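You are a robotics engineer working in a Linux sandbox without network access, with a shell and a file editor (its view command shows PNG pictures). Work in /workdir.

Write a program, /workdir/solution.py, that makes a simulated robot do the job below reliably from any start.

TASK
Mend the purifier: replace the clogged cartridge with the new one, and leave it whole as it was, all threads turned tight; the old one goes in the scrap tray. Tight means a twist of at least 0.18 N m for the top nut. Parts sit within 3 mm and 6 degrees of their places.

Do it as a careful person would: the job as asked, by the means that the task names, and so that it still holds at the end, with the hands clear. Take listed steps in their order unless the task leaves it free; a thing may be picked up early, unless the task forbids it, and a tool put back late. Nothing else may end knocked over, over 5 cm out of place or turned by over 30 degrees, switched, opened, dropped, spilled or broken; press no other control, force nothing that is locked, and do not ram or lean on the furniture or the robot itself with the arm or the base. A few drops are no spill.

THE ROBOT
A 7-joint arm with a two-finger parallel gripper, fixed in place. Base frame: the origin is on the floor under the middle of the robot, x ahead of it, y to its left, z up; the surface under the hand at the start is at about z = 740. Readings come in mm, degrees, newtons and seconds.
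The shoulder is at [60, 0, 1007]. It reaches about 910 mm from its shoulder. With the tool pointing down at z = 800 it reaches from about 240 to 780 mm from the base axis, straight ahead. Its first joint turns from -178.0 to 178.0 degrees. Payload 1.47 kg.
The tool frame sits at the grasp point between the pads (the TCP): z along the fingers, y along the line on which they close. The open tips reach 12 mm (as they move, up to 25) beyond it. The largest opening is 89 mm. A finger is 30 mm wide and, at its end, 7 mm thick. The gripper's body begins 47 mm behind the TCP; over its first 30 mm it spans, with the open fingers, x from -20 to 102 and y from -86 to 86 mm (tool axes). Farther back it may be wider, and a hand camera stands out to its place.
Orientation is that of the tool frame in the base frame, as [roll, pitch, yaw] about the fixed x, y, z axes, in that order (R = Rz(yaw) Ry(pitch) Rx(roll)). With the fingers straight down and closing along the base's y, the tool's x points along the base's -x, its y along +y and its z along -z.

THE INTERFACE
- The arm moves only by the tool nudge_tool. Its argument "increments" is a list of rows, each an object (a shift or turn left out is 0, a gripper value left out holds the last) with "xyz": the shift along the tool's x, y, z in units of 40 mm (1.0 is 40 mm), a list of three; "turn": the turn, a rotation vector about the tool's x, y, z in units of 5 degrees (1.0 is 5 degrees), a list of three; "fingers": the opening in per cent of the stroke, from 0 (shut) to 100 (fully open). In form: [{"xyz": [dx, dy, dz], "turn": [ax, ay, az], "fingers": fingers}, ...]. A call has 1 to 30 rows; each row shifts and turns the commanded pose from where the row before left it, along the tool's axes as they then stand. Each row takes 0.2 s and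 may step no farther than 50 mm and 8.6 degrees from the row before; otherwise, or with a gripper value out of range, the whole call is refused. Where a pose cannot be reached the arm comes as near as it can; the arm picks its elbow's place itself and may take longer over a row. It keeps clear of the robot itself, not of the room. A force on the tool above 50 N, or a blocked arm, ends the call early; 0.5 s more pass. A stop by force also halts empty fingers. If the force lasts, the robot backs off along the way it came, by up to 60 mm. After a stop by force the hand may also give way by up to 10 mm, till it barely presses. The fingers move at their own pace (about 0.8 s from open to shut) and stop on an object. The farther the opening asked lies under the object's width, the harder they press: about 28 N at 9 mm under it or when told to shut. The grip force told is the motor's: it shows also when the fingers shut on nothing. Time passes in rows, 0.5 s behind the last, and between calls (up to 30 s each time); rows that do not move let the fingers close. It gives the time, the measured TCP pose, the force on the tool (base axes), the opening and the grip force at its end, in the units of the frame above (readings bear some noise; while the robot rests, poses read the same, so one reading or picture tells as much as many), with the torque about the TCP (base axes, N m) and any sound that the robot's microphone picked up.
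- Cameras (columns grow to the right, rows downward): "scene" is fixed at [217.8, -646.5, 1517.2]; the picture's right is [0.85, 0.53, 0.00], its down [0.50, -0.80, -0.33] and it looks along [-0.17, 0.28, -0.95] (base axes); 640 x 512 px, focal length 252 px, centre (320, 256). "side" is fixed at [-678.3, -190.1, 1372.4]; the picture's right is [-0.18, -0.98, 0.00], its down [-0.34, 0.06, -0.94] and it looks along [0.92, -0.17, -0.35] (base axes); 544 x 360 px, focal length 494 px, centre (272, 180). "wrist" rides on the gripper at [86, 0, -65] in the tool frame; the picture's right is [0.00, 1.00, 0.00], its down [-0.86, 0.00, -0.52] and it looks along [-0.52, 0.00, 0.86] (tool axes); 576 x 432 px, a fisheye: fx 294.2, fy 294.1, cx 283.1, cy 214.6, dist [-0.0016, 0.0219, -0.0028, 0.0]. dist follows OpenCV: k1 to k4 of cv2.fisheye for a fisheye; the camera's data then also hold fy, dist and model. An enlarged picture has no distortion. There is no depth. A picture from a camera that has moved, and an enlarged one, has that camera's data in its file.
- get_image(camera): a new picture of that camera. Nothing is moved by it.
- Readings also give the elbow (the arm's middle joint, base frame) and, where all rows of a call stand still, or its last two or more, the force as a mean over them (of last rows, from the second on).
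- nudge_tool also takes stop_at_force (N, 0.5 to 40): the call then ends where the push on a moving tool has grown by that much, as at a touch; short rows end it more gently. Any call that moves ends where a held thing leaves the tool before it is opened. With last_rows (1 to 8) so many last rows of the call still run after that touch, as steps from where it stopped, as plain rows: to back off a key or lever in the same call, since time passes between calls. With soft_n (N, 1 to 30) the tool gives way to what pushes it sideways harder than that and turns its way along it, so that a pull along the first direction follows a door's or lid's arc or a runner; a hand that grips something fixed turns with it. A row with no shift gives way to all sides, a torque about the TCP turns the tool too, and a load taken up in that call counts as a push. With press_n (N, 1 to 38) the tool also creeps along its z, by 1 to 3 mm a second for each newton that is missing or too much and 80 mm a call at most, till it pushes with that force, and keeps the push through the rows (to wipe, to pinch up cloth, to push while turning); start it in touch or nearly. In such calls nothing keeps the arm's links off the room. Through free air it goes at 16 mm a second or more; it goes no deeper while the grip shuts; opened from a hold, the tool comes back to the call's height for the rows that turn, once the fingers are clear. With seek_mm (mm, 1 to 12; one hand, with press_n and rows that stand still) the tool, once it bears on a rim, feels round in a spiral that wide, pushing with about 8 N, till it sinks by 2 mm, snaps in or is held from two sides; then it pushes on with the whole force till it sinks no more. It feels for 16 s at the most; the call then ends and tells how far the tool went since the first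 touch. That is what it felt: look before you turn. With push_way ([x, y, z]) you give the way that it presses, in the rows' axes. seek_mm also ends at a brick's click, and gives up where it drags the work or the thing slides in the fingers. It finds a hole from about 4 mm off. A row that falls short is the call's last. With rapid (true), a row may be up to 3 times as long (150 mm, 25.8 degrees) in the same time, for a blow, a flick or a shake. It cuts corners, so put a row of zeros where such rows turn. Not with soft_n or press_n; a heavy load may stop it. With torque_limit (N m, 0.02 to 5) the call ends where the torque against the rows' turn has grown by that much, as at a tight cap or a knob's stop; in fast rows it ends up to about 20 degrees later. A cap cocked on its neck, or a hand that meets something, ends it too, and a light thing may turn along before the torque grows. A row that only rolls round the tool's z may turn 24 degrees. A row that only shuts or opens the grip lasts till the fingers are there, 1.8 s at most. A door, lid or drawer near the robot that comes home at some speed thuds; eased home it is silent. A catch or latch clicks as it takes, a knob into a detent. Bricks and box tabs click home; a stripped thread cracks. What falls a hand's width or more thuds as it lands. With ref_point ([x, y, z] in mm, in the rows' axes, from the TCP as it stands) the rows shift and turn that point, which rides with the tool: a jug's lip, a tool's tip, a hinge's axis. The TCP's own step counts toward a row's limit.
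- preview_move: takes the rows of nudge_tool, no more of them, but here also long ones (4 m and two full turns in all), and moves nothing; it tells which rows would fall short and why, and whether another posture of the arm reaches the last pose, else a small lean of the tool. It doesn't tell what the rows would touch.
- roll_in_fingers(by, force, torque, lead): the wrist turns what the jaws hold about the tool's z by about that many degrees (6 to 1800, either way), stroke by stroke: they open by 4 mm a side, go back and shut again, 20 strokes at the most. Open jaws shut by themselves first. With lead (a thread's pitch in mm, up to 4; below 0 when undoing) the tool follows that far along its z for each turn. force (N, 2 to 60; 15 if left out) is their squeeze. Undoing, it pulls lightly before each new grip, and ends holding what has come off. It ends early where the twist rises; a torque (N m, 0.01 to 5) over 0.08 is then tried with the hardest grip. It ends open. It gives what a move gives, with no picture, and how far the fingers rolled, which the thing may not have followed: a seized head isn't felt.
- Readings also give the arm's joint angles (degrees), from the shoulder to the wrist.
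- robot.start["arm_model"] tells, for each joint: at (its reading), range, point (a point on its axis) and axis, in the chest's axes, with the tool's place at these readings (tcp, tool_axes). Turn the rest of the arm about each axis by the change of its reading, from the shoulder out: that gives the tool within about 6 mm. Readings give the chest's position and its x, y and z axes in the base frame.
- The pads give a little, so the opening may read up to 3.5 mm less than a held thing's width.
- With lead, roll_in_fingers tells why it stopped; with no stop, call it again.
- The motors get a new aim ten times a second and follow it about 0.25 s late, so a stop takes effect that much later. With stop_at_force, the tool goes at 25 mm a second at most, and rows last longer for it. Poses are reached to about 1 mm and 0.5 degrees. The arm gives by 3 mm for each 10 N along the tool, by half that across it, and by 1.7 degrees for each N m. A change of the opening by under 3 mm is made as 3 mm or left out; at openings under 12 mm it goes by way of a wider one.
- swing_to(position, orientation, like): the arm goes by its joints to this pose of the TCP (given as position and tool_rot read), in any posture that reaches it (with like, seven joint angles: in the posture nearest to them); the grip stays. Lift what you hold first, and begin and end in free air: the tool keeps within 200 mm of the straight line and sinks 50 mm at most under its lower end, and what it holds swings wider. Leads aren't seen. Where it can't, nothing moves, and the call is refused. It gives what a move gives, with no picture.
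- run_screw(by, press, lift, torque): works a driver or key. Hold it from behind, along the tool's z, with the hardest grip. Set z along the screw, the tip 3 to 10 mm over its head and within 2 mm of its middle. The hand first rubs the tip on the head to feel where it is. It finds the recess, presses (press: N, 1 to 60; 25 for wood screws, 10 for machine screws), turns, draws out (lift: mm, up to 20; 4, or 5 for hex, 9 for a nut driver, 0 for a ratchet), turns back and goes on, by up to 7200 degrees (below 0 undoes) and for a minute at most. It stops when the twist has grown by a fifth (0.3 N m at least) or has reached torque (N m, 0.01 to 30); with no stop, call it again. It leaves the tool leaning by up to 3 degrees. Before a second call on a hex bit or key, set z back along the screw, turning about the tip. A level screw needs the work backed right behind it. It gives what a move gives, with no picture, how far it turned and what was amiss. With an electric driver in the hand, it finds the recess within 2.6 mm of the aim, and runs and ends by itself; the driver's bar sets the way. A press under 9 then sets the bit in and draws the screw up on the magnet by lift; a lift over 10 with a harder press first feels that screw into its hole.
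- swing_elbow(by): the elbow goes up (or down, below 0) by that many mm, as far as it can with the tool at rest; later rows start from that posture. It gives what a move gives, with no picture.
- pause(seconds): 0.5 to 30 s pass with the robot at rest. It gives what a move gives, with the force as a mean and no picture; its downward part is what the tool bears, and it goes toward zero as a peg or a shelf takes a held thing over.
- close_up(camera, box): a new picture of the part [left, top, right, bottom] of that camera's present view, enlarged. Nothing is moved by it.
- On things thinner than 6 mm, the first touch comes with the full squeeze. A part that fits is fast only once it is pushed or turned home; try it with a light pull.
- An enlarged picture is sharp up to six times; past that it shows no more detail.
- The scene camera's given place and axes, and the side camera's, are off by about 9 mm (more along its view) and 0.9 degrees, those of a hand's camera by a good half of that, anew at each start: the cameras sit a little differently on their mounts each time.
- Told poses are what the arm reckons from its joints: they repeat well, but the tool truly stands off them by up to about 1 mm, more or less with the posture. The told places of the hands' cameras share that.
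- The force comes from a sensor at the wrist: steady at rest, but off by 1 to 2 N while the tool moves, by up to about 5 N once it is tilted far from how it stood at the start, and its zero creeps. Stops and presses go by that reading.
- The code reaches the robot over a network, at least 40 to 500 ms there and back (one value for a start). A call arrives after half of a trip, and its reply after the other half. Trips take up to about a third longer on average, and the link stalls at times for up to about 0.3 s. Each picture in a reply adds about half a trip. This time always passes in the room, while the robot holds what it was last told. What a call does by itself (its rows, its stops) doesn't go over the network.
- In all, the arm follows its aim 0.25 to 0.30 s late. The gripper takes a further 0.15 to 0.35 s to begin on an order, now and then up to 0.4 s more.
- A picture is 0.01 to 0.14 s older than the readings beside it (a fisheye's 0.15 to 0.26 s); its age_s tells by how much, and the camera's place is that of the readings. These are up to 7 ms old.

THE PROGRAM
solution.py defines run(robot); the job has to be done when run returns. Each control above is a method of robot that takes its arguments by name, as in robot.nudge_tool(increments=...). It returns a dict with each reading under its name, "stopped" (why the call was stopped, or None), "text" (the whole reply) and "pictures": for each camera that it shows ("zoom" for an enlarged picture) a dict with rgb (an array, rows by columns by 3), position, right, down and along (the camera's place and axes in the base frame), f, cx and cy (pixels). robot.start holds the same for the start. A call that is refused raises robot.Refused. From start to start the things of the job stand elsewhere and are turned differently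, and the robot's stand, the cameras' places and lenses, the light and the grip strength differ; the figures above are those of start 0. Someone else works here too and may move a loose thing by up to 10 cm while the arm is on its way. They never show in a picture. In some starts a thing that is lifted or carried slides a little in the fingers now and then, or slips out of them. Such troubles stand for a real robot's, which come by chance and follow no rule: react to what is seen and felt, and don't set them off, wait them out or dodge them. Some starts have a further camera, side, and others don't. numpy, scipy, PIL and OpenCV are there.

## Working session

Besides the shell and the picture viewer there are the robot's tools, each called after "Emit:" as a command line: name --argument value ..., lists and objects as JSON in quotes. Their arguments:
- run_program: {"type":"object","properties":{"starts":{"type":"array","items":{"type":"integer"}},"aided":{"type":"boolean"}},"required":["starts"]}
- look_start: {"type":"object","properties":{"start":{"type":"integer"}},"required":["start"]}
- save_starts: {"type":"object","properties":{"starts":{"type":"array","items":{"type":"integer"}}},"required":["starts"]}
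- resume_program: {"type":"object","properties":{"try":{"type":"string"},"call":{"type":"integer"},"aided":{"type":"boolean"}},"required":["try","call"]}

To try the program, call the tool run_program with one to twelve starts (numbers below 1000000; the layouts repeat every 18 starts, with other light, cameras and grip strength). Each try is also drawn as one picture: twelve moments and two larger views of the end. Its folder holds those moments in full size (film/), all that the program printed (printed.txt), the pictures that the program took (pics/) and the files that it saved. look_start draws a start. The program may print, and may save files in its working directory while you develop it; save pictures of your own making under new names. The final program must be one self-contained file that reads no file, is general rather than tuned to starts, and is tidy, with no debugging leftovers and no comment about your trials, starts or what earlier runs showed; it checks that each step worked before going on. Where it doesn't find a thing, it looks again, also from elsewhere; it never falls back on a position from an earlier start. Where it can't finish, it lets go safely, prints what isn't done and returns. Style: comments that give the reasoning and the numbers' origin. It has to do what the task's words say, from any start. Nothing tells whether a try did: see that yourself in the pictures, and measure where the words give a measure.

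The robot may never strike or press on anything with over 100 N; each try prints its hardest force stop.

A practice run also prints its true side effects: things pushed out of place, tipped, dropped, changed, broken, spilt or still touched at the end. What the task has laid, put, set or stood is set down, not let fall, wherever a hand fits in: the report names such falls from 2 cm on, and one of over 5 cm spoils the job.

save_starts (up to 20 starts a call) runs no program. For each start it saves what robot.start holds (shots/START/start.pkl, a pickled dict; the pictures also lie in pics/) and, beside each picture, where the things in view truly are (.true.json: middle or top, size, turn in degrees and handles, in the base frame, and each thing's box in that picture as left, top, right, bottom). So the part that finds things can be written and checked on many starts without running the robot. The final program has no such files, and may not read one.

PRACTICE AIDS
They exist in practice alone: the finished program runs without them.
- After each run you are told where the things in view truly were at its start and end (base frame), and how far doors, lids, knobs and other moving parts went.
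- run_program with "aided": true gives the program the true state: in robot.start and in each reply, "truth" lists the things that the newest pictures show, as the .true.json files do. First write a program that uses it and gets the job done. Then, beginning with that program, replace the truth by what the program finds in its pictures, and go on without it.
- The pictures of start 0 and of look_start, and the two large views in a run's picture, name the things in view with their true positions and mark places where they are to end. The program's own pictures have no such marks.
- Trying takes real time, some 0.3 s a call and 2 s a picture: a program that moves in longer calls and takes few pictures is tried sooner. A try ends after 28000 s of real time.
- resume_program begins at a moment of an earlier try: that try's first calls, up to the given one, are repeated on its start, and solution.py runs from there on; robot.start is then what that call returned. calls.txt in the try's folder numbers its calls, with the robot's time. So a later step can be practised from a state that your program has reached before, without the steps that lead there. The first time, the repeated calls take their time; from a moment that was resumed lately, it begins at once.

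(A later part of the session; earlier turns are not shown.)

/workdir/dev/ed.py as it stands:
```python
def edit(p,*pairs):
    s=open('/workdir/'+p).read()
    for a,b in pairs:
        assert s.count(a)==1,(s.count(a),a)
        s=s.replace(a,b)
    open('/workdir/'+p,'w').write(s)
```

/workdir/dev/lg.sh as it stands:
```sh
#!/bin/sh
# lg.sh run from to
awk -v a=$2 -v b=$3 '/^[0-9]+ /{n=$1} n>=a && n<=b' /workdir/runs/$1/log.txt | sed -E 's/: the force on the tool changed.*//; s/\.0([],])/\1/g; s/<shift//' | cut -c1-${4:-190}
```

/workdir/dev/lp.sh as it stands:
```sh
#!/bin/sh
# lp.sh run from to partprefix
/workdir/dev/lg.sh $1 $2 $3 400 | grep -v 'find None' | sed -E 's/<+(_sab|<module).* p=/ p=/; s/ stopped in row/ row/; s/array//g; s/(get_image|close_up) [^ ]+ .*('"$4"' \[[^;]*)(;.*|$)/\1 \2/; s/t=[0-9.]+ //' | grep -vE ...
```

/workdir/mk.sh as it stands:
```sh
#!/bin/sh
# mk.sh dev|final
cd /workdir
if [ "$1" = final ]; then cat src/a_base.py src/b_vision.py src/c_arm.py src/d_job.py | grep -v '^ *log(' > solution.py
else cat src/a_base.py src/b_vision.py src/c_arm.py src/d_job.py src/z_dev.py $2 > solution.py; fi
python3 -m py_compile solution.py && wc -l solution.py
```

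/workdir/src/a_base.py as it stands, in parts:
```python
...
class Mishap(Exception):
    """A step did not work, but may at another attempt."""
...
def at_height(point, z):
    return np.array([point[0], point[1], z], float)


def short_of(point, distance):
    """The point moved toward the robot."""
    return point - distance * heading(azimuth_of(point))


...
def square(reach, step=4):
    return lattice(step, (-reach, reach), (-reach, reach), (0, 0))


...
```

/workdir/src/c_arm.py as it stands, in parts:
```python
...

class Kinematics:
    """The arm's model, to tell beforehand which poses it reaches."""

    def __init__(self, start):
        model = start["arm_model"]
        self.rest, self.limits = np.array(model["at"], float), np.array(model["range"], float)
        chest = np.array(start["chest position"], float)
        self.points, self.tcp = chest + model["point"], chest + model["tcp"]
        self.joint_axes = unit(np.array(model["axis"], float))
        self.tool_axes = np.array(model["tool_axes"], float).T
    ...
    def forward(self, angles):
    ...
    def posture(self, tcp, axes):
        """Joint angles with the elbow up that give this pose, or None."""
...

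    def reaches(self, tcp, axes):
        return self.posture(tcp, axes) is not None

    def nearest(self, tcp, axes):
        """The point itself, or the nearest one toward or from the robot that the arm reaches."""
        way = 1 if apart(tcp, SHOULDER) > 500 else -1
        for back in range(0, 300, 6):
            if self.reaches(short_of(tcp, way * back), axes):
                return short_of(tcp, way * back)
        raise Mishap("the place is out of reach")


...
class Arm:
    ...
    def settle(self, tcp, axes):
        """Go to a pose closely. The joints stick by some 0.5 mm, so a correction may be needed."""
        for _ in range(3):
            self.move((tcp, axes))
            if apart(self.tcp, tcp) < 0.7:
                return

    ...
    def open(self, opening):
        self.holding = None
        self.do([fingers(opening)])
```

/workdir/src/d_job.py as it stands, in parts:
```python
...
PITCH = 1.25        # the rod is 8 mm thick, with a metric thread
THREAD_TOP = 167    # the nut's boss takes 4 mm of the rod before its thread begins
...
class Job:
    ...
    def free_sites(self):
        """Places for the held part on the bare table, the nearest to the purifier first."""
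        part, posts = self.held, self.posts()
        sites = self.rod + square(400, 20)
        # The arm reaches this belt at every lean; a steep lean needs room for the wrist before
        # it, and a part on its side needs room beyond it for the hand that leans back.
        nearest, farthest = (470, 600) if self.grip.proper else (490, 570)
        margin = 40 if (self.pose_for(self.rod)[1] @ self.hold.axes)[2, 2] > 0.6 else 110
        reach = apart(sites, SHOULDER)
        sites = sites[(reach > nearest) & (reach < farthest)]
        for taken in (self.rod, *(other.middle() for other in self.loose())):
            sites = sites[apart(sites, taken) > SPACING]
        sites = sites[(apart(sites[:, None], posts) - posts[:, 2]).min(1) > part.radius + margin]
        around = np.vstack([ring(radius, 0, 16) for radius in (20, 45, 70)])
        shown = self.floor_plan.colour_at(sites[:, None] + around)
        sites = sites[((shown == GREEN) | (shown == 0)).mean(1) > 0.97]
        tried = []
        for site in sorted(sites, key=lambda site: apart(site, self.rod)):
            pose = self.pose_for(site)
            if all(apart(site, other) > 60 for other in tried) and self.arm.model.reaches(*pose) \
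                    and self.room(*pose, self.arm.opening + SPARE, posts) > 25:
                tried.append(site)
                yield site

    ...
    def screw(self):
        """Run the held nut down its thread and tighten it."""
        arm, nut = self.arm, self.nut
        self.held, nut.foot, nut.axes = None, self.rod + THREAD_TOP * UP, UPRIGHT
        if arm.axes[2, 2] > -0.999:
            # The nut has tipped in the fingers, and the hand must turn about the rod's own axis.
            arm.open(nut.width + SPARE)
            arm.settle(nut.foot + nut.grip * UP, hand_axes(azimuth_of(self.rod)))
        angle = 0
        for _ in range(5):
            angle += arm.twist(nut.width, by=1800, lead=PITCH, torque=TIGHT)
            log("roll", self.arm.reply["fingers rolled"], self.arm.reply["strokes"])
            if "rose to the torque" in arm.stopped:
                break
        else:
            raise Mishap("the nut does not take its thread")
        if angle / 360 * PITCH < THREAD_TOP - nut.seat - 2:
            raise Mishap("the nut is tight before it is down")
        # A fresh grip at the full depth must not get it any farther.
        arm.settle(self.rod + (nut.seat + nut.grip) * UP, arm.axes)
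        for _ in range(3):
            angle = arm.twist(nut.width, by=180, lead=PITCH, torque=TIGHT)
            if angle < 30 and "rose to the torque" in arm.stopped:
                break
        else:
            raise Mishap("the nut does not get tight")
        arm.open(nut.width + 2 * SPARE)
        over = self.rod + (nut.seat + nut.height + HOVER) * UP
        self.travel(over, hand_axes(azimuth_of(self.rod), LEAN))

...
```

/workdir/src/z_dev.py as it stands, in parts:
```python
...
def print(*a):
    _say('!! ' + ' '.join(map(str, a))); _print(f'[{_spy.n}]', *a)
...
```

```bash
cd /workdir && dev/lp.sh 026_start15 240 305 'top n' | cut -c1-170; dev/lp.sh 026_start1 86 96 'clogg'; dev/lp.sh 026_start8 104 114 'clogg'
```

```text
240 move<travel<pick<take p=[567.4, 256.1, 949.7] F=[-0.8, 0.2, 1.3] w=51.2   
241 feel<travel<pick<take p=[566.9, 256.4, 804.1] F=[-0.4, 0.5, 1.2] w=51.2   
242 close_up top n [567, 255, 750]
243 move<settle<pick<take p=[568.2, 255.4, 792.5] F=[-0.9, 0.3, 0.8] w=51.2   
244 move<settle<pick<take p=[567.3, 256.5, 792.5] F=[-1.1, 0.3, 0.7] w=51.2   
245 feel<pick<take p=[567.2, 255.9, 767.1] F=[-0.7, 0.3, 0.7] w=51.2   
246 close<pick<take p=[567.4, 256, 767.1] F=[-0.5, 0.3, 3.4] w=34.8   
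247 feel<pick<take p=[568.1, 256, 772.2] F=[-0.9, 0.4, 0.3] w=34.8   
249 move<travel<carry<thread_on<f p=[546.4, 351, 950.6] F=[-1, 0.1, 0.4] w=34.8   
250 close_up top n [545, 351, 922]
251 close_up top n [545, 351, 922]
  hold top nut: same d=[ 1.9 -0.3 -3.9] tip=0.0 m=0.25 | moved d=[ 0.6 -0.1 11.4] tip=2.2 m=0.99
253 move<travel<carry<thread_on<f p=[607.9, 395.5, 960.5] F=[-0.7, 0.3, 0.4] w=34.8   
254 move<settle<thread_on<f p=[608.8, 394.9, 957.4] F=[-0.9, 0.5, 0.6] w=34.8   
255 feel<lower<thread_on<f p=[608.4, 395.8, 945.8] F=[-2.1, 0.6, 0.7] w=34.8 row 8
  gap top nut 0.25
256 twist<screw<thread_on<f p=[608.2, 394.2, 942.6] F=[-0.6, 0.4, 0.9] w=52.0   
  roll 1060.00 7
257 twist<screw<thread_on<f p=[607.3, 395, 942.1] F=[-0.7, 0.4, 0.7] w=52.8   
  roll 900.00 6
258 twist<screw<thread_on<f p=[607.3, 394.8, 945.2] F=[-1.1, 0.6, 0.9] w=0.0 the grip shut on nothing  
!! top nut: it is no longer between the fingers
263 feel<travel<look_down<search<locate p=[573.6, 370.7, 1000.8] F=[-1, 0.1, 0.8] w=88.8   
264 get_image top n [607, 395, 910]
  located top nut (([608.1, 395.2, 899.9]), ([0., 0., 1.]), 1.0)
  grip top nut [608.1 395.2 926.4] [ 0.  0. -1.] True 0.00
265 move<travel<pick<take p=[465.3, 292, 1000.1] F=[-0.6, 0.6, 0.8] w=88.8   
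266 move<travel<pick<take p=[465.3, 293, 964.9] F=[-0.5, -0.1, 0.5] w=52.0   
267 feel<travel<pick<take p=[608.7, 395.4, 963.3] F=[-0.8, 0.2, 0.6] w=52.0   
268 close_up top n [607, 395, 910]
269 move<settle<pick<take p=[608.1, 394.6, 952.8] F=[-0.9, 0.4, 0.8] w=52.0   
270 feel<pick<take p=[608.3, 395.3, 926.7] F=[-0.8, 0.7, 0.9] w=52.0   
271 twist<unscrew<pick<take p=[606.5, 394.4, 929.8] F=[-0.8, 0.3, 0.7] w=54.0   
  roll -890.00 6
272 twist<unscrew<pick<take p=[606.7, 394.3, 932.6] F=[-1.3, 0.3, 0.8] w=54.0   
  roll -720.00 5
273 twist<unscrew<pick<take p=[607.3, 394, 939.5] F=[-0.9, 0.3, 0.4] w=36.0 it has come off its thread and is still held  
  roll -540.00 4
274 close<pick<take p=[607.3, 394, 939.4] F=[-1, 0.1, 0.4] w=36.0   
275 feel<pick<take p=[607.5, 394.2, 946.1] F=[-0.7, 0.7, 0.4] w=36.0   
278 move<travel<carry<thread_on<f p=[546.3, 351.5, 949.3] F=[-1, 0.5, 0.5] w=36.0   
279 close_up top n [546, 352, 931] T1
280 close_up top n [546, 352, 932] T1
  hold top nut: same d=[-0.5 -0.1  2.4] tip=0.0 m=0.88 | moved d=[ 1.2 -0.2  1.3] tip=1.8 m=0.96
281 move<travel<carry<thread_on<f p=[607.2, 394.9, 950.4] F=[-1.1, 0.5, 0.7] w=36.0   
282 move<settle<thread_on<f p=[607.7, 394.8, 945] F=[-1.2, 0.6, 0.8] w=36.0   
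283 feel<lower<thread_on<f p=[608.2, 395.2, 939.1] F=[-1, 0.4, 1.2] w=36.0 row 6
  gap top nut 5.73
284 feel<lower<thread_on<f p=[607.9, 395, 939.1] F=[-1.1, 0.2, 2] w=36.0 row 5
  gap top nut 5.69
285 close_up top n [608, 395, 921] T1
  hold top nut: same d=[-0.3 -0.4  2.7] tip=0.0 m=0.91 | moved d=[ 1.2 -0.5  1.7] tip=1.6 m=0.93
286 seek<thread_on<f p=[606.6, 394.1, 935] F=[-0.5, 0.2, 1.4] w=36.0 row 2: it sank and bears again, or is held from two sides; the commanded pose i [-1.8, -1.2, -3.9] 
287 move<seek<thread_on<f p=[606.6, 394.1, 935] F=[-2.2, -1.5, -2] w=36.0   
288 feel<lower<thread_on<f p=[606.6, 394.1, 935] F=[-0.1, 0.8, 0.6] w=36.0 row 4
  gap top nut 1.61
289 twist<screw<thread_on<f p=[605.7, 394.2, 932.8] F=[-1.1, 0.6, 1.1] w=54.0   
  roll 1060.00 7
290 twist<screw<thread_on<f p=[607.4, 394.6, 930.5] F=[-1.6, 0.3, 0.9] w=54.0   
  roll 900.00 6
291 twist<screw<thread_on<f p=[606.8, 394.4, 930.9] F=[-1.6, 0.7, 1.4] w=54.0 the twist at the wrist rose to the torque asked for  
  roll 206.00 4
292 move<settle<screw<thread_on<f p=[607, 394.4, 926.6] F=[-1.1, 0.4, 1.2] w=54.0   
293 move<settle<screw<thread_on<f p=[607.5, 395.6, 925.9] F=[-1.3, 0.8, 1] w=54.0   
294 twist<screw<thread_on<f p=[607.7, 395.6, 925.4] F=[-1.7, 0.6, 1.4] w=52.0 the twist at the wrist rose to the torque asked for  
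297 move<travel<screw<thread_on<f p=[607.3, 394.9, 964.3] F=[-1.4, 0.5, 0.9] w=68.0   
298 close_up top n [607, 395, 910]
300 get_image top n [607, 395, 910]
302 get_image top n [607, 395, 910]
  located clogged cartridge (([404. , 600.5, 739.9]), ([0., 0., 1.]), 0.97)
304 get_image top n [607, 395, 910]
305 move<travel<inspect p=[449.1, 281, 1169.2] F=[-1.8, 0.5, 1.5] w=88.8   
!! The purifier is mended.
86 move<f p=[-9.6, -578.4, 977.6] F=[-0.4, 0.1, -0.2] w=88.4   
89 feel<travel<look_down<search<locate p=[-1.2, -506.1, 998] F=[-0.5, 0.1, -0.8] w=88.4   
90 get_image clogg [55, -567, 765] T90
  located clogged cartridge (([  56.8, -530. ,  763.9]), ([-0., -1.,  0.]), 0.98)
  grip clogged cartridge [  64.2 -568.3  779.2] [-0.5  0.  -0.9] False 8
91 move<travel<pick<f p=[0.1, -496.1, 998.2] F=[-0.8, 0.4, -0.4] w=88.4   
92 move<travel<pick<f p=[91.9, -498.5, 949.3] F=[-0.6, 1, -0.4] w=65.5   
93 feel<travel<pick<f p=[95.1, -570.1, 948.8] F=[-0.6, 0.8, -0.5] w=65.5   
94 feel<travel<pick<f p=[97.6, -570.8, 894.9] F=[-0.4, 0.1, 1.1] w=66.4 row 4
!! clogged cartridge: something is in the hand's way
108 get_image clogg [522, 42, 765] T90
  located clogged cartridge (([523.5,  80.9, 763.4]), ([-0.1, -1. ,  0. ]), 0.96)
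  grip clogged cartridge [519.9  17.  763.4] [-0. -0. -1.] False 6
109 move<travel<pick<take p=[480.2, 39.7, 999.5] F=[-0.1, -0.6, -0.5] w=88.8   
111 move<travel<pick<take p=[519.6, 17.1, 948.2] F=[0, 0, 0.4] w=66.0   
112 feel<travel<pick<take p=[519.8, 17.3, 833.4] F=[0, 0.2, 0.5] w=66.0   
113 feel<pick<take p=[519.6, 16.5, 784.6] F=[-0.3, 0.1, 1.3] w=66.0 row 5
!! clogged cartridge: the fingers met something on their way to the clogged cartridge
```

```bash
cd /workdir && sed -n 1,125p src/b_vision.py
```

```text
# ------------------------------------------------------------------------------------ pictures

def tones(rgb):
    """The two colour ratios and the brightness, as logarithms. The 4 damps the grain in black."""
    red, green, blue = np.moveaxis(np.log(rgb + 4.0), -1, 0)
    return np.stack([red - green, blue - green, (red + green + blue) / 3], -1)


def table_tone(picture):
    """The tone of the table top, which is the one large green thing in the room."""
    tone = tones(cv2.blur(picture["rgb"], (5, 5)))[::4, ::4].reshape(-1, 3)
    green = tone[(tone[:, 0] < -0.05) & (tone[:, 1] < -0.1) & (tone[:, 2] > 3.5)]
    return np.median(green, 0) if len(green) > 200 else None


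class View:
    """A picture with its camera's geometry.

    mount corrects the camera's told place: three shifts and three turns in its own axes.
    hand is the TCP, the tool's axes and the opening, where the fingers are in the picture.
    """

    def __init__(self, picture, tone, mount=np.zeros(6), hand=None):
        self.picture, self.tone, self.hand = picture, tone, hand
        self.size = np.array(picture["rgb"].shape[1::-1])
        self.focal = np.array([picture["f"], picture.get("fy", picture["f"])])
        self.centre = np.array([picture["cx"], picture["cy"]]) - 0.5    # as an array index
        self.dist = picture["dist"] if picture.get("model") == "fisheye" else None
        self.blurred, self.classes = {}, None
        self.remount(mount)

    def remount(self, mount):
        told = np.array([self.picture[key] for key in ("right", "down", "along")], float).T
        self.eye = self.picture["position"] + told @ mount[:3]
        self.axes = told @ turned(mount[3:])

    def project(self, points):
        local = (points - self.eye) @ self.axes
        if self.dist is None:
            return local[..., :2] / np.maximum(local[..., 2:], 1e-3) * self.focal + self.centre
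        off = np.maximum(np.linalg.norm(local[..., :2], axis=-1, keepdims=True), 1e-9)
        angle = np.arctan2(off, local[..., 2:])
        bent = angle * (1 + sum(k * angle ** (2 * i + 2) for i, k in enumerate(self.dist)))
        return local[..., :2] / off * bent * self.focal + self.centre

    def scale(self, point):
        """Pixels to the mm at a point."""
        return self.focal[0] / np.linalg.norm(point - self.eye)

    def inside(self, pixels):
        return ((pixels > 2) & (pixels < self.size - 3)).all(-1)

    def index(self, pixels):
        index = np.clip(np.rint(pixels), 0, self.size - 1).astype(int)
        return index[..., 1], index[..., 0]

    def behind_fingers(self, points):
        """Whether the line of sight passes through the box round either finger."""
        hidden = np.zeros(points.shape[:-1], bool)
        if self.hand is None:
            return hidden
        tcp, axes, opening = self.hand
        eye = (self.eye - tcp) @ axes
        way = (points - tcp) @ axes - eye + 1e-9
        for side in (-1, 1):
            a = (np.array([-17, side * (opening / 2 - 1.5), -90]) - eye) / way
            b = (np.array([17, side * (opening / 2 + 24), tip_reach(opening) + 2]) - eye) / way
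            hidden |= np.minimum(a, b).max(-1) < np.minimum(np.maximum(a, b).min(-1), 1.0)
        return hidden

    def smooth(self, blur):
        if blur not in self.blurred:
            rgb = self.picture["rgb"].astype(np.float32)
            self.blurred[blur] = cv2.GaussianBlur(rgb, (0, 0), blur)
        return self.blurred[blur]

    def rgb_at(self, pixels, blur=0.7):
        """Interpolated colours for a table (rows by columns) of pixel places."""
        return cv2.remap(self.smooth(blur), pixels.astype(np.float32), None, cv2.INTER_LINEAR,
                         borderMode=cv2.BORDER_REPLICATE)

    def colour_at(self, points):
        """The colour that shows at each point, or 0 where the point is out of sight."""
        if self.classes is None:
            tone = tones(self.smooth(1.0)) - self.tone
            misses = [np.linalg.norm(tone[..., :2] - hue, axis=-1) for hue in HUES.values()]
            self.classes = np.array(list(HUES))[np.argmin(misses, 0)]
            # White in the hand's shadow is darker than glossy black under the lamp, so the
            # greys from two to four thirds of the table's brightness count as both.
            self.classes[tone[..., 2] > 0.3] &= ~DARK
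            self.classes[tone[..., 2] < -0.45] &= ~PALE
        pixels = self.project(points)
        in_sight = self.inside(pixels) & ~self.behind_fingers(points)
        return self.classes[self.index(pixels)] * in_sight


def outline(view, shape, foot, axes):
    """The edges of a shape that a view shows: points in the shape's axes, pixels and normals."""
    eye = (view.eye - foot) @ axes
    points = np.vstack([ring(radius, z, round(12 + 1.5 * radius)) for radius, z in shape.rims])
    points, tangents = [points], [unit(np.cross(UP, points))]
    far = math.hypot(eye[0], eye[1])
    for radius, low, top in shape.solids:
        if far > 1.05 * radius and top - low > 10:
            heights = np.arange(low + 3, top - 2, 4.0)
            for side in (-1, 1):
                graze = math.atan2(eye[1], eye[0]) + side * math.acos(radius / far)
                points.append(radius * heading(math.degrees(graze)) + np.outer(heights, UP))
                tangents.append(np.tile(UP, (len(heights), 1)))
    points, tangents = np.vstack(points), np.vstack(tangents)

    way = eye - points + 1e-9
    world = foot + points @ axes.T
    pixels = view.project(world)
    seen = view.inside(pixels) & ~view.behind_fingers(world)
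    a, b = (way[:, :2] ** 2).sum(1), (way[:, :2] * points[:, :2]).sum(1)
    for radius, low, top in shape.solids:
        # Each solid is shrunk by 0.1 mm, so that it doesn't hide its own rims. The edge of a
        # bore lies under a chamfer, and shows whenever the end face over it does.
        z, outside = points[:, 2], (points[:, :2] ** 2).sum(1) - (radius - 0.1) ** 2
        end_face = np.where(z - low < top - z, low, top)
        z = np.where((outside < 0) & (z > low) & (z < top), end_face, z)
        root = np.sqrt(np.maximum(b ** 2 - a * outside, 0))
        ends = (np.array([[low + 0.1], [top - 0.1]]) - z) / way[:, 2]
        enter = np.maximum(np.maximum((-b - root) / a, ends.min(0)), 0)
```

View /workdir/runs/026_start12/pics/003_wrist.png

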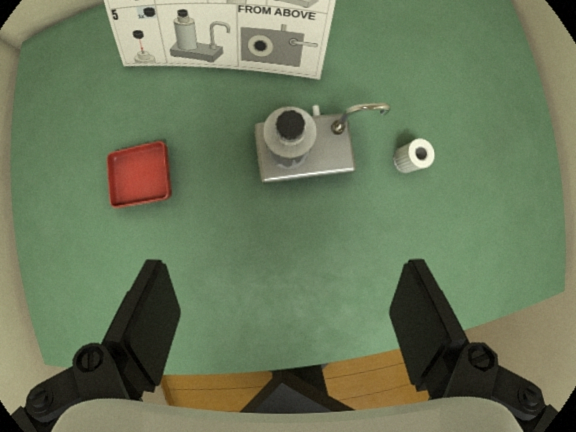

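```bash
cd /workdir && PYTHONPATH=dev python3 - <<'E'
from ed import edit
edit('src/d_job.py',
("sites = self.rod + square(400, 20)","sites = self.rod + square(600, 20)"),
("""            if "rose to the torque" in arm.stopped:
                break
        else:
            raise Mishap("the nut does not take its thread")
""","""            if "rose to the torque" in arm.stopped:
                break
            # A nut that has slid down in the fingers would run out of them.
            level = self.table + max(THREAD_TOP - angle / 360 * PITCH, nut.seat) + nut.grip
            if arm.tcp[2] > level + 4:
                arm.settle(at_height(arm.tcp, level), arm.axes)
        else:
            raise Mishap("the nut does not take its thread")
"""))
E
./mk.sh dev dev/x5.py
```

```text
1565 solution.py
```

Emit:
run_program --starts '[12,0,3,7,10,14]' --aided true

```text
start 12: the program ran to its end; ended at 1408 s after 420 calls; force stops 0; side effects: none; picture: runs/027_start12/film.png
truly, at the start (base frame, mm): new cartridge middle [245.0, -629.0, 778.0], turned 10.0 degrees; pressure plate middle [430.0, -501.0, 866.0], turned -135.0 degrees; filter housing middle [430.0, -501.0, 836.0], turned -135.0 degrees; top nut middle [430.0, -501.0, 910.0], turned -135.0 degrees; clogged cartridge middle [430.0, -501.0, 818.0], turned -135.0 degrees; scrap tray top [635.0, -296.0, 744.0], turned -135.0 degrees; purifier base middle [401.0, -543.0, 825.0], turned -135.0 degrees
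truly, at the end (base frame, mm): new cartridge middle [430.0, -501.0, 818.0], turned -106.0 degrees; pressure plate middle [429.0, -500.0, 866.0], turned -133.0 degrees; filter housing middle [430.0, -501.0, 836.0], turned -86.0 degrees; top nut middle [430.0, -500.0, 910.0], turned -164.0 degrees; clogged cartridge middle [635.0, -296.0, 782.0], turned 19.0 degrees; scrap tray top [635.0, -296.0, 744.0], turned -135.0 degrees; purifier base middle [401.0, -543.0, 825.0], turned -135.0 degrees
[100] clogged cartridge: laid against base on purpose
[193] new cartridge: laid against tray on purpose
[313] housing: laid against near on purpose
[420] The purifier is mended.
calls 420, real 2393 s

start 0: the program ran to its end; ended at 1308 s after 394 calls; force stops 0; side effects: none; picture: runs/027_start0/film.png
truly, at the start (base frame, mm): new cartridge middle [208.0, -639.0, 778.0], turned 14.0 degrees; pressure plate middle [465.0, -465.0, 866.0], turned -135.0 degrees; filter housing middle [465.0, -465.0, 836.0], turned -135.0 degrees; top nut middle [465.0, -465.0, 910.0], turned -135.0 degrees; clogged cartridge middle [465.0, -465.0, 818.0], turned -135.0 degrees; scrap tray top [670.0, -260.0, 744.0], turned -135.0 degrees
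truly, at the end (base frame, mm): new cartridge middle [465.0, -465.0, 818.0], turned 86.0 degrees; pressure plate middle [465.0, -465.0, 866.0], turned -134.0 degrees; filter housing middle [465.0, -464.0, 836.0], turned -72.0 degrees; top nut middle [465.0, -465.0, 910.0], turned -164.0 degrees; clogged cartridge middle [670.0, -258.0, 782.0], turned 16.0 degrees; scrap tray top [670.0, -260.0, 744.0], turned -135.0 degrees; purifier base middle [437.0, -508.0, 825.0], turned -135.0 degrees
[99] clogged cartridge: laid against tray on purpose
[195] new cartridge: something is in the hand's way
[304] housing: laid against near on purpose
[394] The purifier is mended.
calls 394, real 2209 s

start 3: the program ran to its end; ended at 1366 s after 411 calls; force stops 0; side effects: none; picture: runs/027_start3/film.png
truly, at the start (base frame, mm): new cartridge middle [507.0, -514.0, 778.0], turned -133.0 degrees; pressure plate middle [607.0, -324.0, 866.0], turned -135.0 degrees; filter housing middle [607.0, -324.0, 836.0], turned -135.0 degrees; top nut middle [607.0, -324.0, 910.0], turned -135.0 degrees; clogged cartridge middle [607.0, -324.0, 818.0], turned -135.0 degrees; scrap tray top [812.0, -119.0, 744.0], turned -135.0 degrees
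truly, at the end (base frame, mm): new cartridge middle [607.0, -324.0, 818.0], turned 172.0 degrees; pressure plate middle [607.0, -324.0, 866.0], turned -135.0 degrees; filter housing middle [606.0, -324.0, 836.0], turned -107.0 degrees; top nut middle [607.0, -324.0, 910.0], turned -171.0 degrees; clogged cartridge middle [809.0, -119.0, 782.0], turned -96.0 degrees; scrap tray top [812.0, -119.0, 744.0], turned -135.0 degrees; purifier base middle [578.0, -367.0, 825.0], turned -135.0 degrees
[103] clogged cartridge: laid against tray on purpose
[203] new cartridge: laid against near on purpose
[317] housing: laid against base on purpose
[411] The purifier is mended.
calls 411, real 2244 s

start 7: the program ran to its end; ended at 1086 s after 312 calls; force stops 0; side effects: none; picture: runs/027_start7/film.png
truly, at the start (base frame, mm): new cartridge middle [718.0, -246.0, 778.0], turned 154.0 degrees; pressure plate middle [708.0, 50.0, 866.0], turned -90.0 degrees; filter housing middle [708.0, 50.0, 836.0], turned -90.0 degrees; top nut middle [708.0, 50.0, 910.0], turned -90.0 degrees; clogged cartridge middle [708.0, 50.0, 818.0], turned -90.0 degrees; scrap tray top [708.0, 340.0, 744.0], turned -90.0 degrees
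truly, at the end (base frame, mm): new cartridge middle [707.0, 50.0, 818.0], turned 157.0 degrees; pressure plate middle [708.0, 50.0, 866.0], turned -89.0 degrees; filter housing middle [707.0, 50.0, 836.0], turned -137.0 degrees; top nut middle [708.0, 50.0, 910.0], turned -128.0 degrees; clogged cartridge middle [707.0, 339.0, 782.0], turned -56.0 degrees; scrap tray top [708.0, 340.0, 744.0], turned -90.0 degrees; purifier base middle [718.0, 0.0, 825.0], turned -90.0 degrees
[78] clogged cartridge: it slipped out of the fingers
[111] clogged cartridge: it slipped out of the fingers
[152] new cartridge: it slipped out of the fingers
[181] pressure plate: the pressure plate is not where it was
[220] housing: it slipped out of the fingers
[312] The purifier is mended.
calls 312, real 1825 s

start 10: the program ran to its end; ended at 1194 s after 345 calls; force stops 0; side effects: none; picture: runs/027_start10/film.png
truly, at the start (base frame, mm): new cartridge middle [470.0, -223.0, 778.0], turned -62.0 degrees; pressure plate middle [658.0, 100.0, 866.0], turned -90.0 degrees; filter housing middle [658.0, 100.0, 836.0], turned -90.0 degrees; top nut middle [658.0, 100.0, 910.0], turned -90.0 degrees; clogged cartridge middle [658.0, 100.0, 818.0], turned -90.0 degrees; scrap tray top [658.0, 390.0, 744.0], turned -90.0 degrees
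truly, at the end (base frame, mm): new cartridge middle [658.0, 101.0, 818.0], turned 3.0 degrees; pressure plate middle [657.0, 101.0, 866.0], turned -91.0 degrees; filter housing middle [658.0, 101.0, 836.0], turned -52.0 degrees; top nut middle [658.0, 100.0, 910.0], turned 71.0 degrees; clogged cartridge middle [654.0, 387.0, 782.0], turned -70.0 degrees; scrap tray top [658.0, 390.0, 744.0], turned -90.0 degrees; purifier base middle [668.0, 50.0, 825.0], turned -90.0 degrees
[80] clogged cartridge: something is in the hand's way
[139] new cartridge: laid against base on purpose
[253] housing: laid against near on purpose
[345] The purifier is mended.
calls 345, real 2130 s

start 14: the program ran to its end; ended at 980 s after 349 calls; force stops 0; side effects: purifier new is still touched; picture: runs/027_start14/film.png
truly, at the start (base frame, mm): new cartridge middle [134.0, -687.0, 778.0], turned -55.0 degrees; filter housing middle [394.0, -536.0, 836.0], turned -135.0 degrees; top nut middle [394.0, -536.0, 910.0], turned -135.0 degrees; clogged cartridge middle [394.0, -536.0, 818.0], turned -135.0 degrees; scrap tray top [600.0, -331.0, 744.0], turned -135.0 degrees
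truly, at the end (base frame, mm): new cartridge middle [-4.0, -482.0, 998.0], turned 172.0 degrees; pressure plate middle [113.0, -537.0, 750.0], turned -159.0 degrees; filter housing middle [394.0, -377.0, 804.0], turned -126.0 degrees; top nut middle [253.0, -496.0, 750.0], turned -144.0 degrees; clogged cartridge middle [599.0, -331.0, 782.0], turned 87.0 degrees; scrap tray top [600.0, -331.0, 744.0], turned -135.0 degrees
[65] pressure plate: it slipped out of the fingers
[83] pressure plate: it slipped out of the fingers
[145] clogged cartridge: laid against base on purpose
[159] clogged cartridge: something is in the hand's way
[261] new cartridge: laid against tray on purpose
[280] new cartridge: it slipped out of the fingers
[302] new cartridge: there is nothing under the new cartridge
[308] new cartridge: there is nothing under the new cartridge
[314] new cartridge: there is nothing under the new cartridge
[320] new cartridge: there is nothing under the new cartridge
[326] new cartridge: there is nothing under the new cartridge
[332] new cartridge: there is nothing under the new cartridge
[337] new cartridge: there is nothing under the new cartridge
[342] new cartridge: there is nothing under the new cartridge
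[349] Stopped: the new cartridge could not be moved. Not done: fit the new cartridge, fit the pressure plate, fit the housing, fit the top nut, check the result.
calls 349, real 1674 s
```

```bash
cd /workdir && dev/lp.sh 027_start14 262 310 'new c' | cut -c1-190; dev/lp.sh 027_start14 340 350 'new c' | cut -c1-190;  dev/lp.sh 027_start14 148 161 'clogg' | cut -c1-190
```

```text
265 feel<travel<look_down<search<locate p=[500.8, -247.7, 999.1] F=[-0.4, 0.6, -0.4] w=88.3   
266 get_image new c [540, -272, 765] T90
  located new cartridge (([ 566.2, -243.8,  764. ]), ([-0.7, -0.7,  0. ]), 1.0)
  grip new cartridge [ 532.9 -264.1  779.3] [ 0.4 -0.4 -0.9] False 8
267 move<travel<pick<take p=[496.4, -245.2, 999.1] F=[0, 0.8, -0.8] w=88.3   
269 move<travel<pick<take p=[501.4, -235.8, 948.7] F=[-0.1, 0.3, -0.6] w=65.5   
270 feel<travel<pick<take p=[510.4, -241.5, 949.4] F=[-0.3, 0.3, -0.5] w=65.5   
271 feel<travel<pick<take p=[510.4, -242.1, 833.9] F=[0, 0.5, -0.5] w=65.5   
272 feel<pick<take p=[532.9, -263.4, 779.7] F=[0, 0.6, -0.7] w=65.5   
273 close<pick<take p=[532.9, -263.6, 779.9] F=[-0.1, 0.5, -0.3] w=48.7   
274 feel<pick<take p=[532.9, -264, 785.5] F=[0, 0.1, -1.3] w=48.7   
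276 move<travel<carry<set_down<put_aside p=[497.4, -244, 964] F=[0.2, 0.3, -1.4] w=48.7   
278 move<travel<carry<set_down<put_aside p=[-42.9, -491.4, 962.6] F=[-0.1, 0.4, -1.2] w=48.7   
279 feel<travel<carry<set_down<put_aside p=[-46.1, -494.9, 963.7] F=[0, 0.5, -1.4] w=48.7   
280 feel<travel<carry<set_down<put_aside p=[-46, -494.5, 829.1] F=[-0.1, 0.5, -0.2] w=32.9 row 5: the held thing left the tool; the commanded pose is now the measured one
!! new cartridge: it slipped out of the fingers
289 get_image new c [-33, -519, 765] T90
  located new cartridge (([ -26.1, -481.8,  764. ]), ([-0.2, -1. , -0. ]), 1.0)
  grip new cartridge [ -40.  -546.8  768.3] [ 0.1  0.5 -0.9] False 0
290 move<travel<pick<take p=[-37.5, -453.7, 1000.2] F=[0.2, 0.5, -0.4] w=88.8   
291 move<travel<pick<take p=[-30.4, -492.3, 949] F=[-0.3, 0.3, -0.1] w=66.0   
292 feel<travel<pick<take p=[-39.2, -546.6, 949.4] F=[-0.2, 0.7, 0] w=66.0   
293 feel<travel<pick<take p=[-39.9, -546.7, 833.6] F=[-0.1, 0.4, -0.1] w=66.0   
294 feel<pick<take p=[-39.8, -546.5, 768.2] F=[-0.5, 0.3, 0.4] w=66.0   
295 close<pick<take p=[-39.8, -546.6, 768.4] F=[-0.4, 0.2, 0.3] w=48.7   
296 feel<pick<take p=[-39.7, -546.4, 774.1] F=[-0.1, 0.6, -0.9] w=48.7   
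298 move<travel<carry<set_down<put_aside p=[-35.8, -520.4, 987.5] F=[-0.1, 0.1, -0.7] w=48.7    OOR
299 move<travel<carry<set_down<put_aside p=[-34.5, -520.2, 988.5] F=[-0.3, 0.3, -0.9] w=48.7    OOR
300 move<travel<carry<set_down<put_aside p=[-34.6, -520.2, 988.4] F=[-0.4, 0.1, -0.8] w=48.7   
301 feel<travel<carry<set_down<put_aside p=[-33.8, -519.9, 988] F=[-0.3, 0.5, -0.9] w=48.7    OOR
302 feel<lower<set_down<put_aside<take p=[-33.6, -522, 978.9] F=[-0.1, 0.4, -0.7] w=48.7    OOR
!! new cartridge: there is nothing under the new cartridge
304 move<travel<carry<set_down<put_aside p=[-33.1, -518.5, 987.2] F=[-0.2, 0.4, -0.8] w=48.7    OOR
305 move<travel<carry<set_down<put_aside p=[-31.7, -519.4, 987.2] F=[-0.3, 0.4, -0.8] w=48.7    OOR
306 move<travel<carry<set_down<put_aside p=[-31.8, -519.4, 987.2] F=[-0.4, 0.5, -0.6] w=48.7   
307 feel<travel<carry<set_down<put_aside p=[-30.1, -518.7, 987.7] F=[-0.1, 0.5, -0.8] w=48.7    OOR
308 feel<lower<set_down<put_aside<take p=[-30.6, -520.4, 978.8] F=[-0.2, 0.6, -0.6] w=48.7    OOR
!! new cartridge: there is nothing under the new cartridge
310 move<travel<carry<set_down<put_aside p=[-30, -516.9, 987.1] F=[-0.3, 0.4, -0.6] w=48.7    OOR
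340 move<travel<carry<set_down<put_aside p=[-12.5, -508.6, 986.7] F=[-0.2, 0.5, -0.9] w=48.7    OOR
341 feel<travel<carry<set_down<put_aside p=[-11.6, -508.5, 986.7] F=[-0.2, 0.4, -0.9] w=48.7    OOR
342 feel<lower<set_down<put_aside<take p=[-12, -510.7, 978.3] F=[-0.2, 0.5, -0.9] w=48.7    OOR
!! new cartridge: there is nothing under the new cartridge
344 move<travel<carry<set_down<put_aside p=[-11.8, -506.8, 986.4] F=[-0.5, 0.1, -1] w=48.7    OOR
345 move<travel<carry<set_down<put_aside p=[-10.2, -506.6, 986.7] F=[-0.1, 0.4, -0.6] w=48.7    OOR
346 feel<travel<carry<set_down<put_aside p=[-8.7, -506.4, 986.4] F=[-0.4, 0.3, -0.6] w=48.7    OOR
347 feel<lower<set_down<put_aside<give_up p=[-9.2, -508.8, 978] F=[-0.4, 0.3, -0.7] w=48.7    OOR
348 feel<lower<lower_here<give_up p=[-9.2, -511.1, 969.2] F=[-0.3, 0.1, -0.7] w=48.7    OOR
!! Stopped: the new cartridge could not be moved. Not done: fit the new cartridge, fit the pressure plate, fit the housing, fit the top nut, check the result.
153 feel<travel<look_down<search<locate p=[307.8, -447.1, 1000.1] F=[0, 0.4, -0.5] w=88.8   
154 get_image clogg [326, -483, 765] T90
  located clogged cartridge (([ 299.1, -508.1,  764. ]), ([0.7, 0.7, 0. ]), 0.96)
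  grip clogged cartridge [ 332.4 -487.8  779.3] [-0.4  0.4 -0.9] False 8
155 move<travel<pick<take p=[302.3, -437.9, 1000.1] F=[0.2, 0.3, -0.6] w=88.8   
157 move<travel<pick<take p=[310.1, -432.8, 949.1] F=[-0.2, 0.2, 0.3] w=66.0   
158 feel<travel<pick<take p=[342.3, -489.3, 948.2] F=[-0.3, 0.1, 0.1] w=66.0   
159 feel<travel<pick<take p=[347.1, -497.1, 914] F=[-0.1, -0.1, 2.4] w=66.0 row 4
!! clogged cartridge: something is in the hand's way
```

```bash
cd /workdir && python3 - <<'E'
import pickle,numpy as np
st,C=pickle.load(open('runs/027_start14/calls.pkl','rb'))
for n in (276,277,278,279,288,290,291,292,294,296,297,298,299,300,301):
    name,kw,r,who=C[n-1]
    if 'joint angles' in r: print(n,who[0],r['position'],r['tool_rot'],r['joint angles'],len(kw.get('increments',[])))
print(C[297][2]['text'][:900])
E
grep -c OOR runs/02[4-7]_*/log.txt | grep -v ':0'
```

```text
276 move [497.4, -244.0, 964.0] [-149.8, 0.0, -135.4] [-21.2, -9.3, -6.8, 138.6, -25.1, 23.5, 128.0] 4
277 roll [496.9, -243.1, 964.3] [160.2, -23.3, -3.6] [-7.8, -9.8, -19.9, 138.2, -30.1, 24.7, 4.1] 8
278 move [-42.9, -491.4, 962.6] [-179.9, -0.1, -101.9] [-41.3, 14.0, -65.5, 109.8, 14.2, 64.9, -10.3] 30
279 feel [-46.1, -494.9, 963.7] [-179.9, -0.1, -101.9] [-42.7, 15.2, -64.9, 108.6, 15.2, 65.5, -11.3] 7
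288 move [-37.7, -453.6, 999.8] [179.5, -30.0, -101.7] [-84.2, -21.5, -17.8, 143.7, -14.2, 27.4, 10.2] 11
290 move [-37.5, -453.7, 1000.2] [179.5, -30.0, -101.7] [-84.2, -21.5, -17.8, 143.6, -14.2, 27.4, 10.2] 3
291 move [-30.4, -492.3, 949.0] [-179.8, 29.8, -102.0] [-86.2, 35.5, -21.9, 72.0, 10.2, 104.6, -5.7] 10
292 feel [-39.2, -546.6, 949.4] [-179.8, 29.8, -102.0] [-93.5, 54.5, -19.5, 38.9, 13.9, 118.0, -4.0] 7
294 feel [-39.8, -546.5, 768.2] [-179.8, 29.8, -102.0] [-90.1, 59.2, -19.1, 61.3, 15.2, 91.9, -6.2] 8
296 feel [-39.7, -546.4, 774.1] [-179.8, 29.7, -102.0] [-90.0, 58.6, -19.2, 61.4, 15.1, 92.3, -6.2] 7
297 move [-39.8, -540.8, 985.7] [-179.9, 29.6, -102.0] [-97.4, 61.8, -20.4, 18.6, 17.1, 130.3, -2.4] 12
298 move [-35.8, -520.4, 987.5] [-179.7, 30.2, -101.9] [-102.3, 72.5, -18.6, -3.7, 20.2, 141.2, 1.5] 5
299 move [-34.5, -520.2, 988.5] [-179.7, 30.1, -101.9] [-102.3, 72.5, -18.6, -3.9, 20.2, 141.3, 1.7] 30
300 move [-34.6, -520.2, 988.4] [-179.7, 30.1, -101.9] [-102.3, 72.5, -18.6, -3.9, 20.2, 141.3, 1.7] 1
301 feel [-33.8, -519.9, 988.0] [-179.7, 30.1, -101.9] [-102.3, 72.7, -18.5, -4.3, 20.3, 141.5, 1.9] 19
time_s: 919.2
position: [-35.8, -520.4, 987.5]
tool_rot: [-179.7, 30.2, -101.9]
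ft_force: [-0.1, 0.1, -0.7]
moment: [-0.05, -0.02, -0.01]
width: 48.7
finger_force: 27.5
joint angles: [-102.3, 72.5, -18.6, -3.7, 20.2, 141.2, 1.5]
elbow: [-19.0, -284.1, 1048.0]
out of reach, approached as far as the arm can: row 2 (row 2: joint 4 at its end (1 is at the shoulder); short by 11.0 mm and 0.0 degrees)
joints allow a turn about the tool's z of: [170.0, -170.0]
chest position: [-0.2, 0.1, 1006.9]
chest axes: [[1.0, 0.0, 0.0], [0.0, 1.0, 0.0], [0.0, 0.0, 1.0]]
runs/027_start14/log.txt:37
```

```bash
cd /workdir && python3 - <<'E'
import pickle,numpy as np,glob
exec(''.join(open(f'src/{f}.py').read() for f in ('a_base','b_vision','c_arm')))
for f in sorted(glob.glob('runs/02[01]_*/calls.pkl')):
    st,C=pickle.load(open(f,'rb'))
    J=[(r['joint angles'][3],'<'.join(w[:3]),r['position']) for _,_,r,w in C if 'joint angles' in r]
    print(f[5:-10],min(J))
m=Kinematics(st)
for a in range(10,50,4):
    p=m.forward(np.array([0,10,0,a,0,60,0.]))[2]; print(a,round(np.linalg.norm(p[4]+m.forward(np.array([0,10,0,a,0,60,0.]))[3][4]*((p[5]-p[4])@m.forward(np.array([0,10,0,a,0,60,0.]))[3][4])-np.array([60,0,1007])),1),end='; ')
E
```

```text
020_start0 (77.4, 'move<travel<pick', [465.8, -464.4, 962.5])
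020_start1 (32.5, 'move<settle<pick', [394.9, -607.1, 951.5])
020_start2 (83.0, 'move<travel<pick', [658.5, -50.7, 963.4])
020_start3 (54.8, 'move<rise<travel', [505.7, -512.8, 1004.1])
020_start4 (80.7, 'move<travel<pick', [658.2, 99.4, 964.0])
020_start5 (80.1, 'move<rise<travel', [713.1, -331.8, 1004.7])
021_start10 (81.0, 'move<travel<pick', [657.6, 100.7, 963.4])
021_start11 (43.9, 'move<travel<pick', [431.5, -570.4, 964.1])
021_start12 (74.8, 'move<travel<pick', [429.3, -501.3, 963.4])
021_start13 (51.4, 'move<travel<pick', [464.0, -537.0, 963.5])
021_start14 (72.1, 'move<travel<pick', [393.5, -534.8, 963.6])
021_start15 (34.3, 'move<rise<travel', [756.5, 259.1, 1003.0])
021_start16 (63.6, 'move<travel<carry', [658.7, 488.6, 1002.8])
021_start17 (54.1, 'move<travel<pick', [708.8, -149.9, 963.9])
021_start6 (71.7, 'move<travel<pick', [394.8, -535.1, 963.7])
021_start7 (63.8, 'move<travel<pick', [707.1, 49.6, 963.6])
021_start8 (82.8, 'move<travel<pick', [606.3, -249.1, 963.4])
021_start9 (28.6, 'move<rise<travel', [237.7, -794.8, 1004.1])
10 644.7; 14 646.8; 18 648.1; 22 648.7; 26 648.5; 30 647.5; 34 645.7; 38 643.1; 42 639.8; 46 635.7; 
```

```bash
cd /workdir && python3 - <<'E'
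import pickle,numpy as np,glob
exec(''.join(open(f'src/{f}.py').read() for f in ('a_base','b_vision','c_arm')))
for s in ('020_start1','021_start11','021_start9','021_start15','024_start10189','027_start14'):
    st,C=pickle.load(open(f'runs/{s}/calls.pkl','rb')); m=Kinematics(st)
    out=[]
    for _,_,r,w in C:
        if 'joint angles' in r and r['joint angles'][3]<47 and r['joint angles'][3]>10:
            ax=Rotation.from_euler('xyz',r['tool_rot'],degrees=True).as_matrix(); a=m.posture(np.array(r['position']),ax)
            out.append(f"{w[0][:5]}<{w[1][:6]} z{r['position'][2]:.0f} {r['joint angles'][3]:.0f}/{'-' if a is None else round(a[3])}")
    print(s,' | '.join(out))
E
```

```text
020_start1 move<travel z963 37/37 | move<settle z951 32/33 | move<settle z952 32/33 | feel<pick z926 43/43 | twist<unscre z930 42/42 | twist<unscre z933 43/43 | twist<unscre z942 42/42 | close<pick z942 42/42 | feel<pick z948 40/39 | roll<travel z948 39/39 | move<travel z948 35/36 | feel<travel z947 33/33 | move<settle z944 36/36 | feel<lower z933 39/39 | twist<screw z931 43/44 | twist<screw z928 42/43 | twist<screw z928 46/46 | move<settle z926 45/45 | twist<screw z926 45/45 | open<screw z926 45/45 | move<rise z949 38/38
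021_start11 move<travel z964 44/44
021_start9 move<travel z950 37/37 | move<rise z1004 29/29
021_start15 move<travel z950 40/39 | move<settle z849 47/45 | move<rise z1003 34/33
024_start10189 move<travel z963 37/37 | move<settle z953 34/34 | feel<pick z926 44/45 | twist<unscre z930 44/43 | twist<unscre z933 41/41 | twist<unscre z940 36/36 | close<pick z940 36/36 | feel<pick z946 33/32 | move<rise z950 30/30 | roll<travel z950 28/30 | move<travel z950 36/36 | move<settle z946 35/36 | move<settle z945 38/39 | feel<lower z933 42/42 | twist<screw z929 38/39 | twist<screw z927 43/44 | twist<screw z928 44/44 | move<settle z926 45/45 | move<settle z926 44/45 | twist<screw z926 45/45 | open<screw z926 45/45 | move<rise z950 38/38
027_start14 feel<travel z948 30/28 | feel<travel z914 34/33 | open<shift z915 38/37 | move<rise z947 31/29 | move<rise z987 45/45 | feel<travel z949 39/39 | move<rise z986 19/28
```

```bash
cd /workdir && PYTHONPATH=dev python3 - <<'E'
from ed import edit
edit('src/c_arm.py',
("""    def reaches(self, tcp, axes):
        return self.posture(tcp, axes) is not None
""","""    def reaches(self, tcp, axes, bend=10):
        \"\"\"Whether the arm gets there with its elbow still bent; past the stretch it would jam.\"\"\"
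        angles = self.posture(tcp, axes)
        return angles is not None and angles[3] > STRETCHED + bend
"""),
("""            if self.reaches(short_of(tcp, way * back), axes):
""","""            # Fast moves overshoot a little; this bend leaves 7 mm for that.
            if self.reaches(short_of(tcp, way * back), axes, bend=17):
"""),
("""class Kinematics:
""","""STRETCHED = 23      # the fourth joint's angle at the full stretch, from the arm's model


class Kinematics:
"""))
E
./mk.sh dev
```

```text
1513 solution.py
```

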